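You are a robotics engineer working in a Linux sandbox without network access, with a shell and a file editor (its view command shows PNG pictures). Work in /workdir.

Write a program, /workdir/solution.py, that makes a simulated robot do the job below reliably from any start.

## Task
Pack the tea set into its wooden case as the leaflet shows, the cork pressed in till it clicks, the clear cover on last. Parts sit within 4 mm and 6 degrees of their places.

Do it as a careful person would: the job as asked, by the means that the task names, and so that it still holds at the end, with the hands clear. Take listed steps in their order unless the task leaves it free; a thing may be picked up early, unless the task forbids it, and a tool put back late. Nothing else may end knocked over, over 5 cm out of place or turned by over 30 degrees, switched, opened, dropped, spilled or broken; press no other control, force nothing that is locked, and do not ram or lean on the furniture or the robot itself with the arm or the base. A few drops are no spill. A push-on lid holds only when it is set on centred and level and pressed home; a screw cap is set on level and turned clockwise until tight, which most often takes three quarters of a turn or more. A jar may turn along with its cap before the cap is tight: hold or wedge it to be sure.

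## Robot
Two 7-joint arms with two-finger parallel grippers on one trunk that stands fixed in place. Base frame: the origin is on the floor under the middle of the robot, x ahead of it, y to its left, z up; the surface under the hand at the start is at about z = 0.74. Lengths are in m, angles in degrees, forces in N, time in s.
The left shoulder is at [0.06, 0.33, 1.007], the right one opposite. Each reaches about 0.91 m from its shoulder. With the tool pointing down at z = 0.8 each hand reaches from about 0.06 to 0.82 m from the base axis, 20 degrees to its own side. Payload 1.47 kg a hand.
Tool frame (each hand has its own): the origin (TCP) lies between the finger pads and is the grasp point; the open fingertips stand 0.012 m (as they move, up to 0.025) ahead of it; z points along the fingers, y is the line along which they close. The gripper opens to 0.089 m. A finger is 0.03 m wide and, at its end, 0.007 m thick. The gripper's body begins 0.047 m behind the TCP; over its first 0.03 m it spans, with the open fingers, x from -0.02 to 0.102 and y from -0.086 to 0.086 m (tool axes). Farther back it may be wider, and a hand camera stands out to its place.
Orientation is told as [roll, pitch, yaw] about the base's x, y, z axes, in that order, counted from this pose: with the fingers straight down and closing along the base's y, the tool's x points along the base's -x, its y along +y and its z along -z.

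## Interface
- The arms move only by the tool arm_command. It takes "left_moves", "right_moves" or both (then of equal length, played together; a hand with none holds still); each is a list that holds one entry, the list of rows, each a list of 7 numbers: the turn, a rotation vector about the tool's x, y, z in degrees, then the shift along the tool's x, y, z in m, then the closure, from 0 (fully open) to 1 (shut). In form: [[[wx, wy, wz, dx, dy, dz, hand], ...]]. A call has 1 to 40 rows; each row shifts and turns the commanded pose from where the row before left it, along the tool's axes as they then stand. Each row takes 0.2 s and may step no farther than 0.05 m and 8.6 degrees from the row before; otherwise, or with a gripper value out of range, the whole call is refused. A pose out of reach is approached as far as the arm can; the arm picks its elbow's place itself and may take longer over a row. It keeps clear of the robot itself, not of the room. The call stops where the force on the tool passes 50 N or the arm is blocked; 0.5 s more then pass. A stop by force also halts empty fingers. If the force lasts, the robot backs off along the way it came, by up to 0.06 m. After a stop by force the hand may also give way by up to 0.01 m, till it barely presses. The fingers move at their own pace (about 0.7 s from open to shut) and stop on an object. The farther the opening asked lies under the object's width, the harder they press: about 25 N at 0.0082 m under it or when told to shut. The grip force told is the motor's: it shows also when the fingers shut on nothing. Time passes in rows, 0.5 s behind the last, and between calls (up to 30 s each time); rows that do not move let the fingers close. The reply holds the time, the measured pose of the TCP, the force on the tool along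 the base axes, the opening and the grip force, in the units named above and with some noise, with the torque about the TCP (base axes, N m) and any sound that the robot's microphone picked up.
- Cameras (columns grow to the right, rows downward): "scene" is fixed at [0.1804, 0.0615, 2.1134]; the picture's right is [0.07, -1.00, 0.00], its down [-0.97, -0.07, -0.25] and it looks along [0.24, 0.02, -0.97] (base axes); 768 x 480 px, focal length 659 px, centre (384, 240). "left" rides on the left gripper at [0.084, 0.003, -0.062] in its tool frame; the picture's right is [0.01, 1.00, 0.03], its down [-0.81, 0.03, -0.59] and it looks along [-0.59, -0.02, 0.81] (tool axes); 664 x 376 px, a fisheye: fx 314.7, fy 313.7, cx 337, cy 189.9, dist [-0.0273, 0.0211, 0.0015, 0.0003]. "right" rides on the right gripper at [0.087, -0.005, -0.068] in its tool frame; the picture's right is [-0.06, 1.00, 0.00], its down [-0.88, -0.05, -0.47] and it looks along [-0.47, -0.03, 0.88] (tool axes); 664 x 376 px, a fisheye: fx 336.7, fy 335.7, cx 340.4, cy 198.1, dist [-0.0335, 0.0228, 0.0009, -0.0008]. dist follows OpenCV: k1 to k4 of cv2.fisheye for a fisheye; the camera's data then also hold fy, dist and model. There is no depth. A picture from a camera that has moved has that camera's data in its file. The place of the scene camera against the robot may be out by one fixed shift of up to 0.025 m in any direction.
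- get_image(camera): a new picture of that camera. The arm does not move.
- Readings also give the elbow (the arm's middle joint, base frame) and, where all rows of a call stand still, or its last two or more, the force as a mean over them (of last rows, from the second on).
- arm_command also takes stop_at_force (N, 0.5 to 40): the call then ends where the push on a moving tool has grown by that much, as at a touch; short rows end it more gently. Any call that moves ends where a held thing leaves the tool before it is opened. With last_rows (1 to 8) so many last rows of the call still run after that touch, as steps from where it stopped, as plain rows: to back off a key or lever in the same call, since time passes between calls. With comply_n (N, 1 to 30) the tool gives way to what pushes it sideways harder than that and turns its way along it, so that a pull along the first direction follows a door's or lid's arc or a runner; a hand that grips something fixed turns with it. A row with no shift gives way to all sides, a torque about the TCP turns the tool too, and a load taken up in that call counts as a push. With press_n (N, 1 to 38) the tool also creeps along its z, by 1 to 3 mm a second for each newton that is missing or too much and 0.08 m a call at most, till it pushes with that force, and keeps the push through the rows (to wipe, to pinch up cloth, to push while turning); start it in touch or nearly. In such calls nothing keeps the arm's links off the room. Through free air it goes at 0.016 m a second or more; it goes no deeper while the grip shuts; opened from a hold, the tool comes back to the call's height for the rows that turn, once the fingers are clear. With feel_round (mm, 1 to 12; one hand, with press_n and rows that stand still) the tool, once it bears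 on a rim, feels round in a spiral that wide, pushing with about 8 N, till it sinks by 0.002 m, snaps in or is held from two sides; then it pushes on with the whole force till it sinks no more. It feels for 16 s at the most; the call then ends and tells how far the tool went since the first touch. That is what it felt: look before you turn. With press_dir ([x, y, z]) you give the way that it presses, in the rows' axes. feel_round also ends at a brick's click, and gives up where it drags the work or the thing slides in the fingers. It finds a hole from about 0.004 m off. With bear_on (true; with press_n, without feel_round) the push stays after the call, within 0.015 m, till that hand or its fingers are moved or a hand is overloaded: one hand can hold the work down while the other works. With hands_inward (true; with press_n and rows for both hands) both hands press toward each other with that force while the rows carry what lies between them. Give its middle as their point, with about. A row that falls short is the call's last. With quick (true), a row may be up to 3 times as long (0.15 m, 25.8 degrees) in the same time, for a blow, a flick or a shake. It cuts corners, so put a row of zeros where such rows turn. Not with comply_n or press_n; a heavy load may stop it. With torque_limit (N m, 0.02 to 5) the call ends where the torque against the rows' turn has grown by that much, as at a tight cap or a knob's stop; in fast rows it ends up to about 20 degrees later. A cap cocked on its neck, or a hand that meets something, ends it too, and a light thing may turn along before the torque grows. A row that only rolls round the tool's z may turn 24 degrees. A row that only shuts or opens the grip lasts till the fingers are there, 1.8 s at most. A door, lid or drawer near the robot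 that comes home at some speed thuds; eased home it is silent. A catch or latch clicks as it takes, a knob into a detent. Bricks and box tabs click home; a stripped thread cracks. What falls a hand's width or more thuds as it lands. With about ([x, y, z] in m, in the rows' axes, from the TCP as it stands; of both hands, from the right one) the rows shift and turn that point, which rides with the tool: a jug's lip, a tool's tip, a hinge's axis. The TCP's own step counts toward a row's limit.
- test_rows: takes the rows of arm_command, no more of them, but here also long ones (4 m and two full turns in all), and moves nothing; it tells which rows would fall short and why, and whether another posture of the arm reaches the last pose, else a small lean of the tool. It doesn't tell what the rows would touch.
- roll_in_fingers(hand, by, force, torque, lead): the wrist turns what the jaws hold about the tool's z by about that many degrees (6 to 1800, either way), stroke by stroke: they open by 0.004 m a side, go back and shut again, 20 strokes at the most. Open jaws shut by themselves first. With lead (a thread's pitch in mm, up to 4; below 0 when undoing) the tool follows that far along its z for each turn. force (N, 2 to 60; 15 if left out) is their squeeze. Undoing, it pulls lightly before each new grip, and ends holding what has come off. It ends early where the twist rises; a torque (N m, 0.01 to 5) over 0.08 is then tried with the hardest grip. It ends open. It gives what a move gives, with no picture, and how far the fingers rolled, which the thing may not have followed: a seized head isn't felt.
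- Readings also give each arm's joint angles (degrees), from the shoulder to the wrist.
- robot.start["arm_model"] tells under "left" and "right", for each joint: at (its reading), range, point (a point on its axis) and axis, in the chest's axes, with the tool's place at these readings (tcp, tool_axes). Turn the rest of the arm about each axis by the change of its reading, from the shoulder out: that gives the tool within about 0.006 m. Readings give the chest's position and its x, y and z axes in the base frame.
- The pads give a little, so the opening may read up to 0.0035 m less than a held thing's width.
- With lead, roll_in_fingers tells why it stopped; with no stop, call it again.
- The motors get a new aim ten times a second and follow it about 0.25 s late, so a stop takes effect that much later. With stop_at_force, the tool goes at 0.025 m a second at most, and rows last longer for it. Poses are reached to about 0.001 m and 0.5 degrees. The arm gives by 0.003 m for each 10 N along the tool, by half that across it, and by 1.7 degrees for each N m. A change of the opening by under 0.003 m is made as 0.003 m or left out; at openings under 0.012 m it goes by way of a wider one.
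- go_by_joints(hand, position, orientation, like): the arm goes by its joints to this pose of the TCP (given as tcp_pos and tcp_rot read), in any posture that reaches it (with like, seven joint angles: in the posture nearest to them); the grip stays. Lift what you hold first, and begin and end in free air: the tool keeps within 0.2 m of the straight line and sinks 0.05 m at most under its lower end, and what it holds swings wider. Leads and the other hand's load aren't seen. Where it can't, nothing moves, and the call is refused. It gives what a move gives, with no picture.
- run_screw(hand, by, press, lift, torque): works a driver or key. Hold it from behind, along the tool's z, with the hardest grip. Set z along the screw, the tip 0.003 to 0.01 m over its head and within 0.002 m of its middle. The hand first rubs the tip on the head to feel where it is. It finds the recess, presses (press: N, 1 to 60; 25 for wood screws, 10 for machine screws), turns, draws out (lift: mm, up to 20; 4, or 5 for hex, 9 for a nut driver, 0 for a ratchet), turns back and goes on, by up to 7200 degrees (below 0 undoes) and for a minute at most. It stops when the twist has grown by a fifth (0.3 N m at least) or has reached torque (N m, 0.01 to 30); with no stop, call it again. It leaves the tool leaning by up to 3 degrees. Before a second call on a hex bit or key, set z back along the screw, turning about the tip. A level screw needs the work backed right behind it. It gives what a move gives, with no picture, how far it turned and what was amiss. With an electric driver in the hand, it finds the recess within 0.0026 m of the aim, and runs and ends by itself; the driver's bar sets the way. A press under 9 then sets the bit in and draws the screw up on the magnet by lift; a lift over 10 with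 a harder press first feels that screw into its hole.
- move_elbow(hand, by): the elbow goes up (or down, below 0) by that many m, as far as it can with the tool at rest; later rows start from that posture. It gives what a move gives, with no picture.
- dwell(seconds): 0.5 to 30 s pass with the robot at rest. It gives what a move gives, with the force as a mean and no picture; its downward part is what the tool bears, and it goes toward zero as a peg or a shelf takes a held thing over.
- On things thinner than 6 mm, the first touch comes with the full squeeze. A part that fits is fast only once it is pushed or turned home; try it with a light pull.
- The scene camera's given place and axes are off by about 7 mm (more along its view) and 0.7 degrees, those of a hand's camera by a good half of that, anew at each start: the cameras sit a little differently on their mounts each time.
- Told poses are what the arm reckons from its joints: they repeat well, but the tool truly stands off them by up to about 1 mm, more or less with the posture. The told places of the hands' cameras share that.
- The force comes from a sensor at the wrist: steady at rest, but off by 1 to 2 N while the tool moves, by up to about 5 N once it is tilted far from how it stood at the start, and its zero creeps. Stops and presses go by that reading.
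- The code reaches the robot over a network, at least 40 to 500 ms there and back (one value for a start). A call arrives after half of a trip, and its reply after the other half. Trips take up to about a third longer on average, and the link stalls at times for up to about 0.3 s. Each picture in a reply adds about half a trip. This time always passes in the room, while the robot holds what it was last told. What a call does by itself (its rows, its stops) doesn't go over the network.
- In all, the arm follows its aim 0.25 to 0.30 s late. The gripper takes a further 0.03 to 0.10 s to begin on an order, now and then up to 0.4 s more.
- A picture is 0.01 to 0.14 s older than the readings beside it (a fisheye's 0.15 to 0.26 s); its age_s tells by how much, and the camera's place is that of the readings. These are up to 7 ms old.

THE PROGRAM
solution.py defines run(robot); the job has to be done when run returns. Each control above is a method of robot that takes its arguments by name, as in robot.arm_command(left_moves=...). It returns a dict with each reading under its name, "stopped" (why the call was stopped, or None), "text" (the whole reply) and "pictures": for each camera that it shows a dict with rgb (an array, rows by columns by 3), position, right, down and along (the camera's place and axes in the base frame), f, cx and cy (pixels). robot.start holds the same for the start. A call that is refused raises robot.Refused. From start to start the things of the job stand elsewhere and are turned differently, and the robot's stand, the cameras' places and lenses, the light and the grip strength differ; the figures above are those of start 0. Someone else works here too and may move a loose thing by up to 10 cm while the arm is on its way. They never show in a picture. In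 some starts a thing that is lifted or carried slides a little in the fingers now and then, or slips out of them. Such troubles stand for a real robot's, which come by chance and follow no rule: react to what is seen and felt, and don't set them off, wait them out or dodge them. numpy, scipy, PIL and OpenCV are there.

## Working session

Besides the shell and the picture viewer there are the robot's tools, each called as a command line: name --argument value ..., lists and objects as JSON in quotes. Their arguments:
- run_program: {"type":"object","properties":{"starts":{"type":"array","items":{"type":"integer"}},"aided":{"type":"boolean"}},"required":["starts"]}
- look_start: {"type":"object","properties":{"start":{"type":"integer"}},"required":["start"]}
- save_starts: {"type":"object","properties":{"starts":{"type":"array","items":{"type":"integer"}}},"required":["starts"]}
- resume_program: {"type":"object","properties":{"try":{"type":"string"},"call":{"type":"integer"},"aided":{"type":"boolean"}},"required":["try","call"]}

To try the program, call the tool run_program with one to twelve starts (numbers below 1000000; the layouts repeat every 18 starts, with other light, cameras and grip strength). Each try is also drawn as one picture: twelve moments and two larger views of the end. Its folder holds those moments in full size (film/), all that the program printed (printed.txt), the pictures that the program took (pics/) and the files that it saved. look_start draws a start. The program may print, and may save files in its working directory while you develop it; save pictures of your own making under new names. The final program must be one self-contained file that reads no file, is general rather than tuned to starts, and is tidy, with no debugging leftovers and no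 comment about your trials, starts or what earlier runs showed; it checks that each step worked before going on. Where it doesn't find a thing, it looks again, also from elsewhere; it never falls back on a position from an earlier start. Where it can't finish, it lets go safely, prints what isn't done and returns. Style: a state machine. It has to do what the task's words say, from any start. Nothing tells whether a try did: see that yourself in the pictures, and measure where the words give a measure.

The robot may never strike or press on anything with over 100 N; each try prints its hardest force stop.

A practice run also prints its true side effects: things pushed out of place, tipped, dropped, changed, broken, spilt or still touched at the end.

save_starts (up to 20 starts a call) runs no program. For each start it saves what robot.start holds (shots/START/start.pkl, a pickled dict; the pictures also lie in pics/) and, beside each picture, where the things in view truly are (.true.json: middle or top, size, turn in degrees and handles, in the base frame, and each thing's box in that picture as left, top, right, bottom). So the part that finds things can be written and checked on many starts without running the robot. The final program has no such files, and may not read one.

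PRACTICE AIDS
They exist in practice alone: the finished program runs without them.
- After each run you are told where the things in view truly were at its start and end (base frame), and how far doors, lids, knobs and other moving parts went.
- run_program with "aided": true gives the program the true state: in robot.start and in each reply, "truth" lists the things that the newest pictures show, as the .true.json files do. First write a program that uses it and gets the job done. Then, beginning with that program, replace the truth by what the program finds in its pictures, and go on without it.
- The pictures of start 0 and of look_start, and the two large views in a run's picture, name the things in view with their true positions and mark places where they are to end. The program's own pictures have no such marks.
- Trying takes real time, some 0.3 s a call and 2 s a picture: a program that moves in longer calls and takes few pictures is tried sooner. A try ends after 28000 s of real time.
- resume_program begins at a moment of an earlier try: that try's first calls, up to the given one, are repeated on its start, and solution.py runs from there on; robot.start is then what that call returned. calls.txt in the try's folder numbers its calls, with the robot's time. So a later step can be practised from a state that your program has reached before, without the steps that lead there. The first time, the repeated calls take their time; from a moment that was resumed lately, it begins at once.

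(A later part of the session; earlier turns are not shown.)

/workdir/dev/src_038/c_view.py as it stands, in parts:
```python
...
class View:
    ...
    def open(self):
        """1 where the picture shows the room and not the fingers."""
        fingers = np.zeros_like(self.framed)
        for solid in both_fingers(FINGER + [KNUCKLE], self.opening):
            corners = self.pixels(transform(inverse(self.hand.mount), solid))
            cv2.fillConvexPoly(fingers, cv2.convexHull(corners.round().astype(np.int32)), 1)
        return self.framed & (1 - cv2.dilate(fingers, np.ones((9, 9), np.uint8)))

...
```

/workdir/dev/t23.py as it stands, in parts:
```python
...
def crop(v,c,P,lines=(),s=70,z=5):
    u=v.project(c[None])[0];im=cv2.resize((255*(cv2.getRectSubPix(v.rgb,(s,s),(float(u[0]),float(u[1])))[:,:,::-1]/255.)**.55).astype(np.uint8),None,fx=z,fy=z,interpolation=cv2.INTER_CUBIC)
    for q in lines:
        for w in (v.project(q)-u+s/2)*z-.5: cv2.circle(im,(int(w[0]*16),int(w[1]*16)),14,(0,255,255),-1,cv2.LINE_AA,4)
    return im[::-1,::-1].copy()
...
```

View /workdir/my/end038.png

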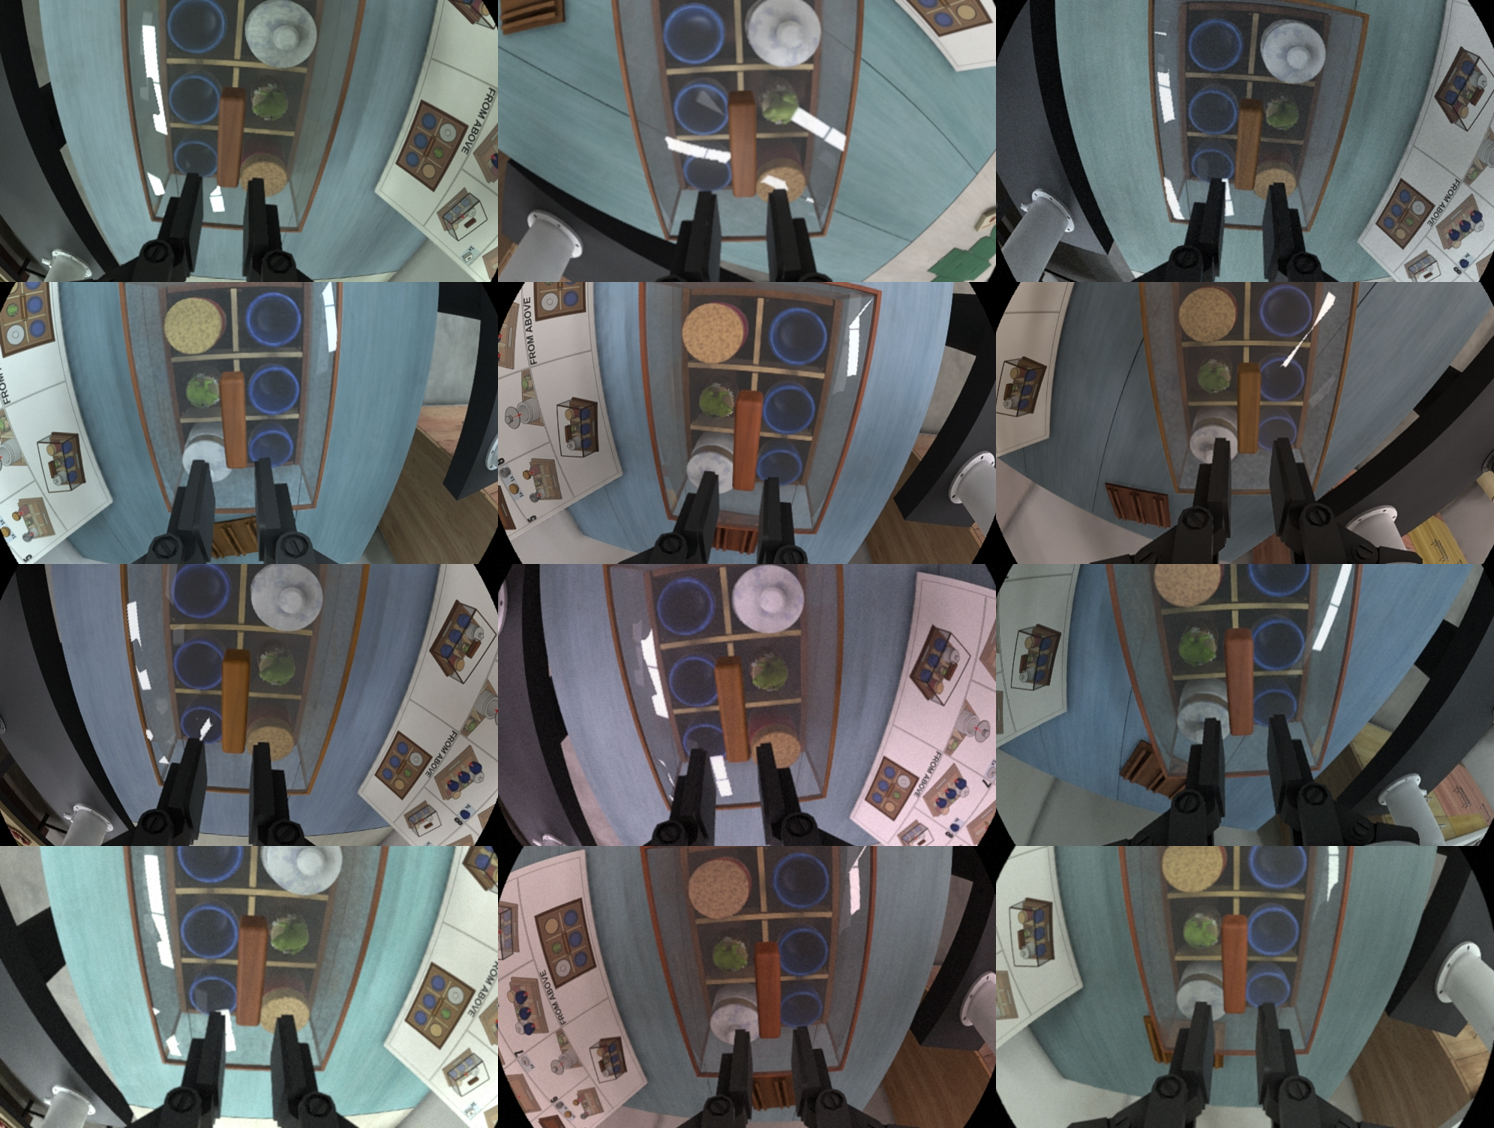

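```bash
cd /workdir; python3 - <<'E'
import glob
from PIL import Image,ImageDraw
ns=[176,182,185,191,193,196,202,204,211,213,215,222,229,231,237,239,245,247,253,255,262,267,269,276,278]
W=Image.new('RGB',(5*332,5*250))
for i,n in enumerate(ns):
    f=glob.glob(f'runs/038_start105/pics/{n:03d}_*.png')[0]
    im=Image.open(f).crop((132,76,532,376)).resize((332,250));ImageDraw.Draw(im).text((4,4),str(n),fill='yellow')
    W.paste(im,(i%5*332,i//5*250))
W.save('my/frog105.png')
E
```

```text
(no output)
```

View /workdir/my/frog105.png

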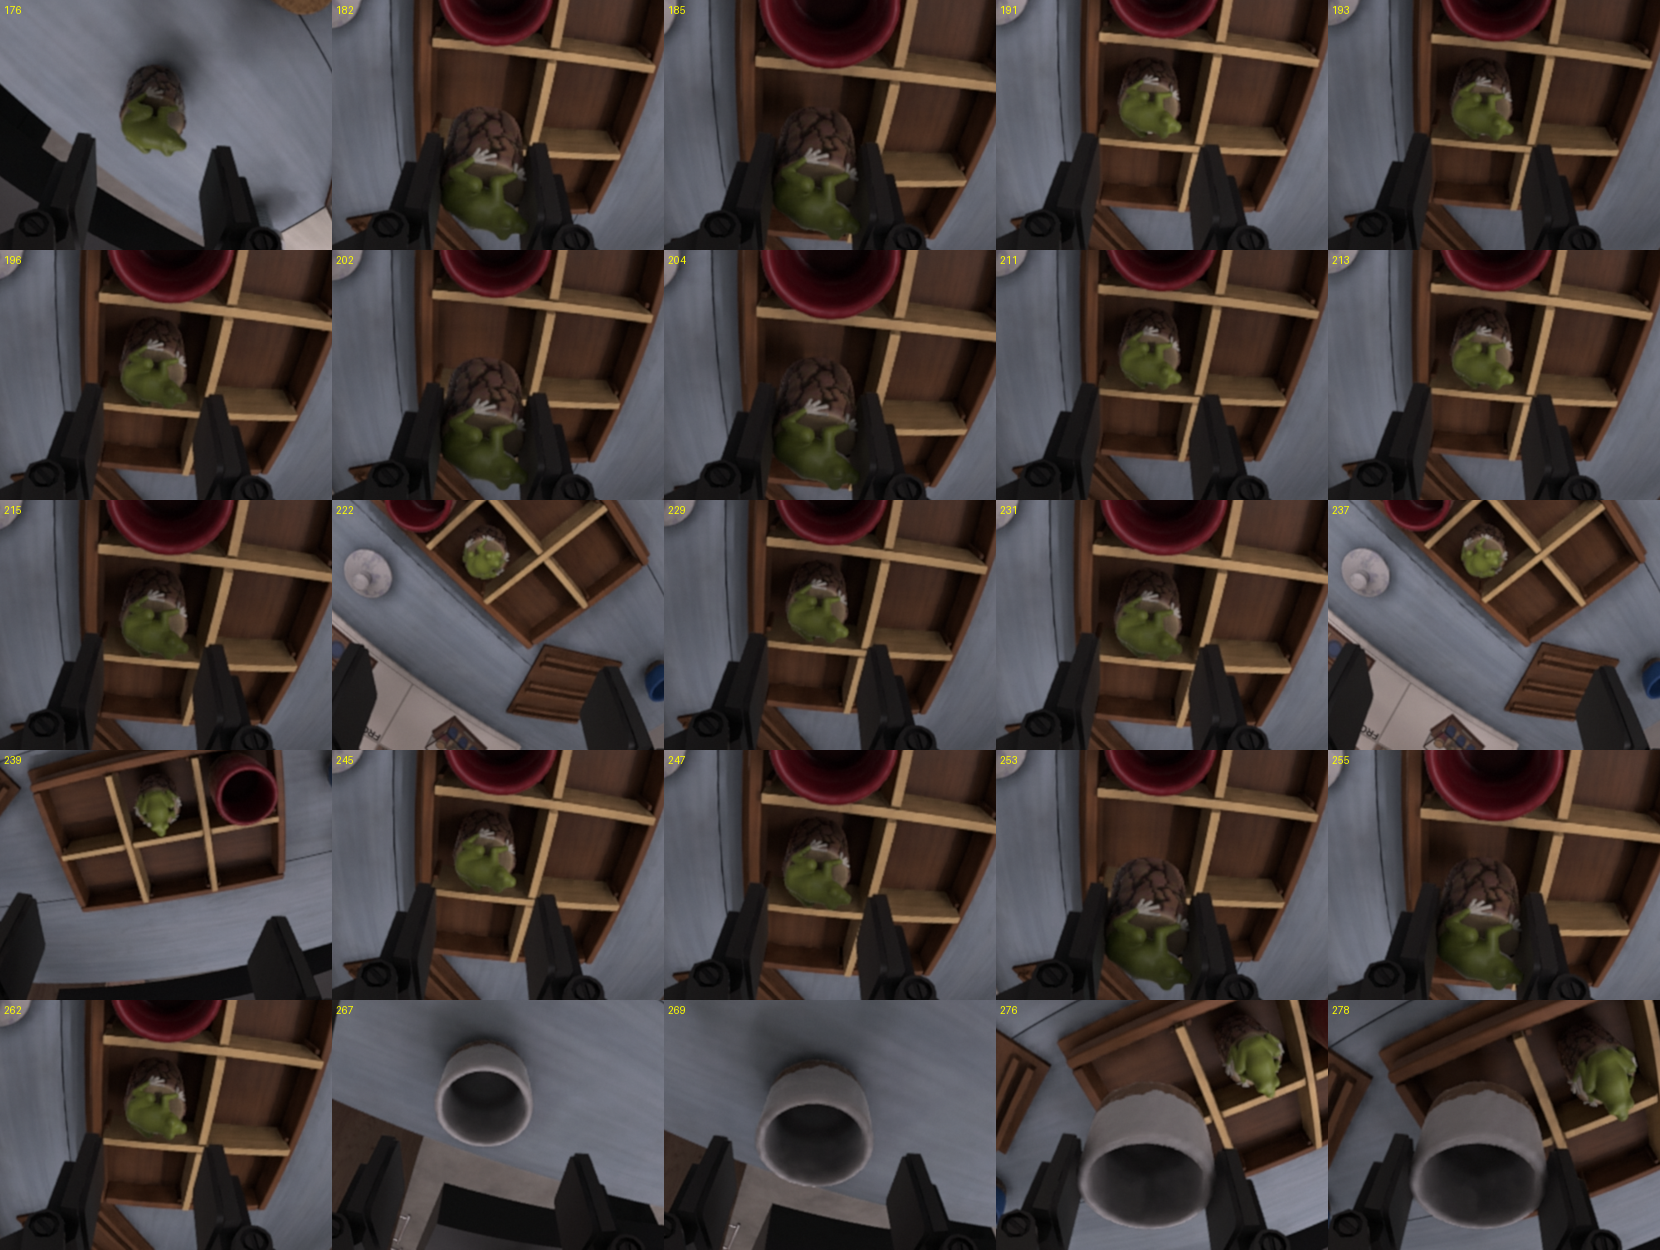

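```bash
cd /workdir; cmp solution.py dev/sol_038.py && echo same; grep -n "^import\|^from\|print(" solution.py; grep -n -i "trial\|debug\|todo\|earlier run\|start [0-9]\|practice\|aided\|hack\|sleep" solution.py; grep -n "#" solution.py | sed 's/ \+/ /g' | cut -c1-140
```

```text
same
10:from contextlib import suppress
11:from copy import copy
12:from dataclasses import dataclass, replace
13:from functools import cached_property
14:from itertools import chain, islice, product
16:import cv2
17:import numpy as np
18:from scipy.ndimage import gaussian_filter1d, grey_opening, map_coordinates
19:from scipy.spatial import ConvexHull
20:from scipy.spatial.transform import Rotation
934:    def footprint(self, corners, yaw=0.0, grown=0.0):
945:        return correlated(colour, self.footprint(corners, yaw))
949:        around = self.footprint(corners, yaw, band) - self.footprint(corners, yaw, 2 * MM)
954:        return correlated(edges, edge_field(self.footprint(corners, yaw)))
1484:                print(f"Setback in {state.__name__}: {trouble}.")
1488:        print("Not done: " + ", ".join(missing) + "." if missing else "The tea set is packed.")
1172:        trial = score(moved, turned)
1173:        better = (trial > scores) & ((kind is not COVER) | (turned.as_matrix()[:, 2, 2] > 0.8))
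1174:        positions[better], turns[better], scores[better] = moved[better], turned[better], trial[better]
27:# ---------------------------------------------------------------- geometry
146:# ---------------------------------------------------------------- the parts and the gripper
156: where: callable = None # tells from x, y and z which of its points are of use
163: bulk: list # convex solids that block the view and the hand
164: width: float = 0.0 # between the pads
165: grips: tuple = () # (offset toward the camera, height of the fingertips, cost)
166: period: int = 15 # the turn after which it looks the same
167: grip_turn: int = 15 # the turn between the ways to grip it
168: hover: float = 0.06 # how high over its seat (m) it is brought in
169: waists: tuple = () # (height, width) at which it is lifted when it has fallen over, best first
170: all_round: list = None # its outlines from any side, where they differ
171: opaque: list = None # what blocks the view, where that is not its bulk
172: notches: list = None # points within its notches
244:GROOVE = 6.0 # how high the dividers stand in their rest
306:# One finger, in mm from the middle of its tip's inner edge.
333: mm: float # the length of one of its shape's millimetres
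334: home: np.ndarray = None # where it stood when the fingers first went for it
370:# ---------------------------------------------------------------- pictures
372:# Mean and spread of log(red / green) and log(green / blue), with the grey fingers as white.
470:# ---------------------------------------------------------------- fitting outlines
567: support: float # the share of the visible outline that lies on an edge
568: count: int # the number of outline points on an edge
595:# ---------------------------------------------------------------- the arms
618: self.held = None # the pose, in the tool frame, of the part that it holds
619: self.clicked = False # whether something was heard to snap in
797:# ---------------------------------------------------------------- calibration
880:# ---------------------------------------------------------------- finding the things
882:GOOD_FIT, FAIR_FIT = 0.55, 0.35 # the share of its outline that a standing and a fallen thing have to show
1266:# ---------------------------------------------------------------- choosing a grasp
1268:MEETING_POINT = (0.42, 0.0, 1.0) # where one hand holds a part out to the other
1274: hold: np.ndarray # the tool's pose in the part's frame
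1275: held: np.ndarray # the part's pose in the tool frame, where the tool may lean to be in reach
1276: width: float # of the part between the pads
1277: opening: float # for taking it
1279: spin: float = 0.0 # the turn of the part on its place, one under which it looks the same
1280: spot: np.ndarray = None # where the part is brought, if not to its seat
1281: then: "Grasp" = None # how the other hand takes the part over
1431:# ---------------------------------------------------------------- the state machine
1436: seat: tuple # in the case, seen from its label: x to the right, y to the back
1438: on: Kind = None # the part that it is centred on
1439: entry: float = 0.0 # how far above its seat it can first touch something
1440: thing: Thing = None # the part that was put there
1461: NUDGES = (0, 0, 0.7, -0.7, 1.3, -1.3, 2, -2) # mm to the side, for each try at a seat
1472: self.giver = None # the grasp of a hand that holds the part out to the other
1473: self.origin = None # where the part was taken from
1474: self.gripped = None # its pose in the tool frame when it was taken, or when it had last slid
1490: # ---- helpers
1652: # ---- states
```

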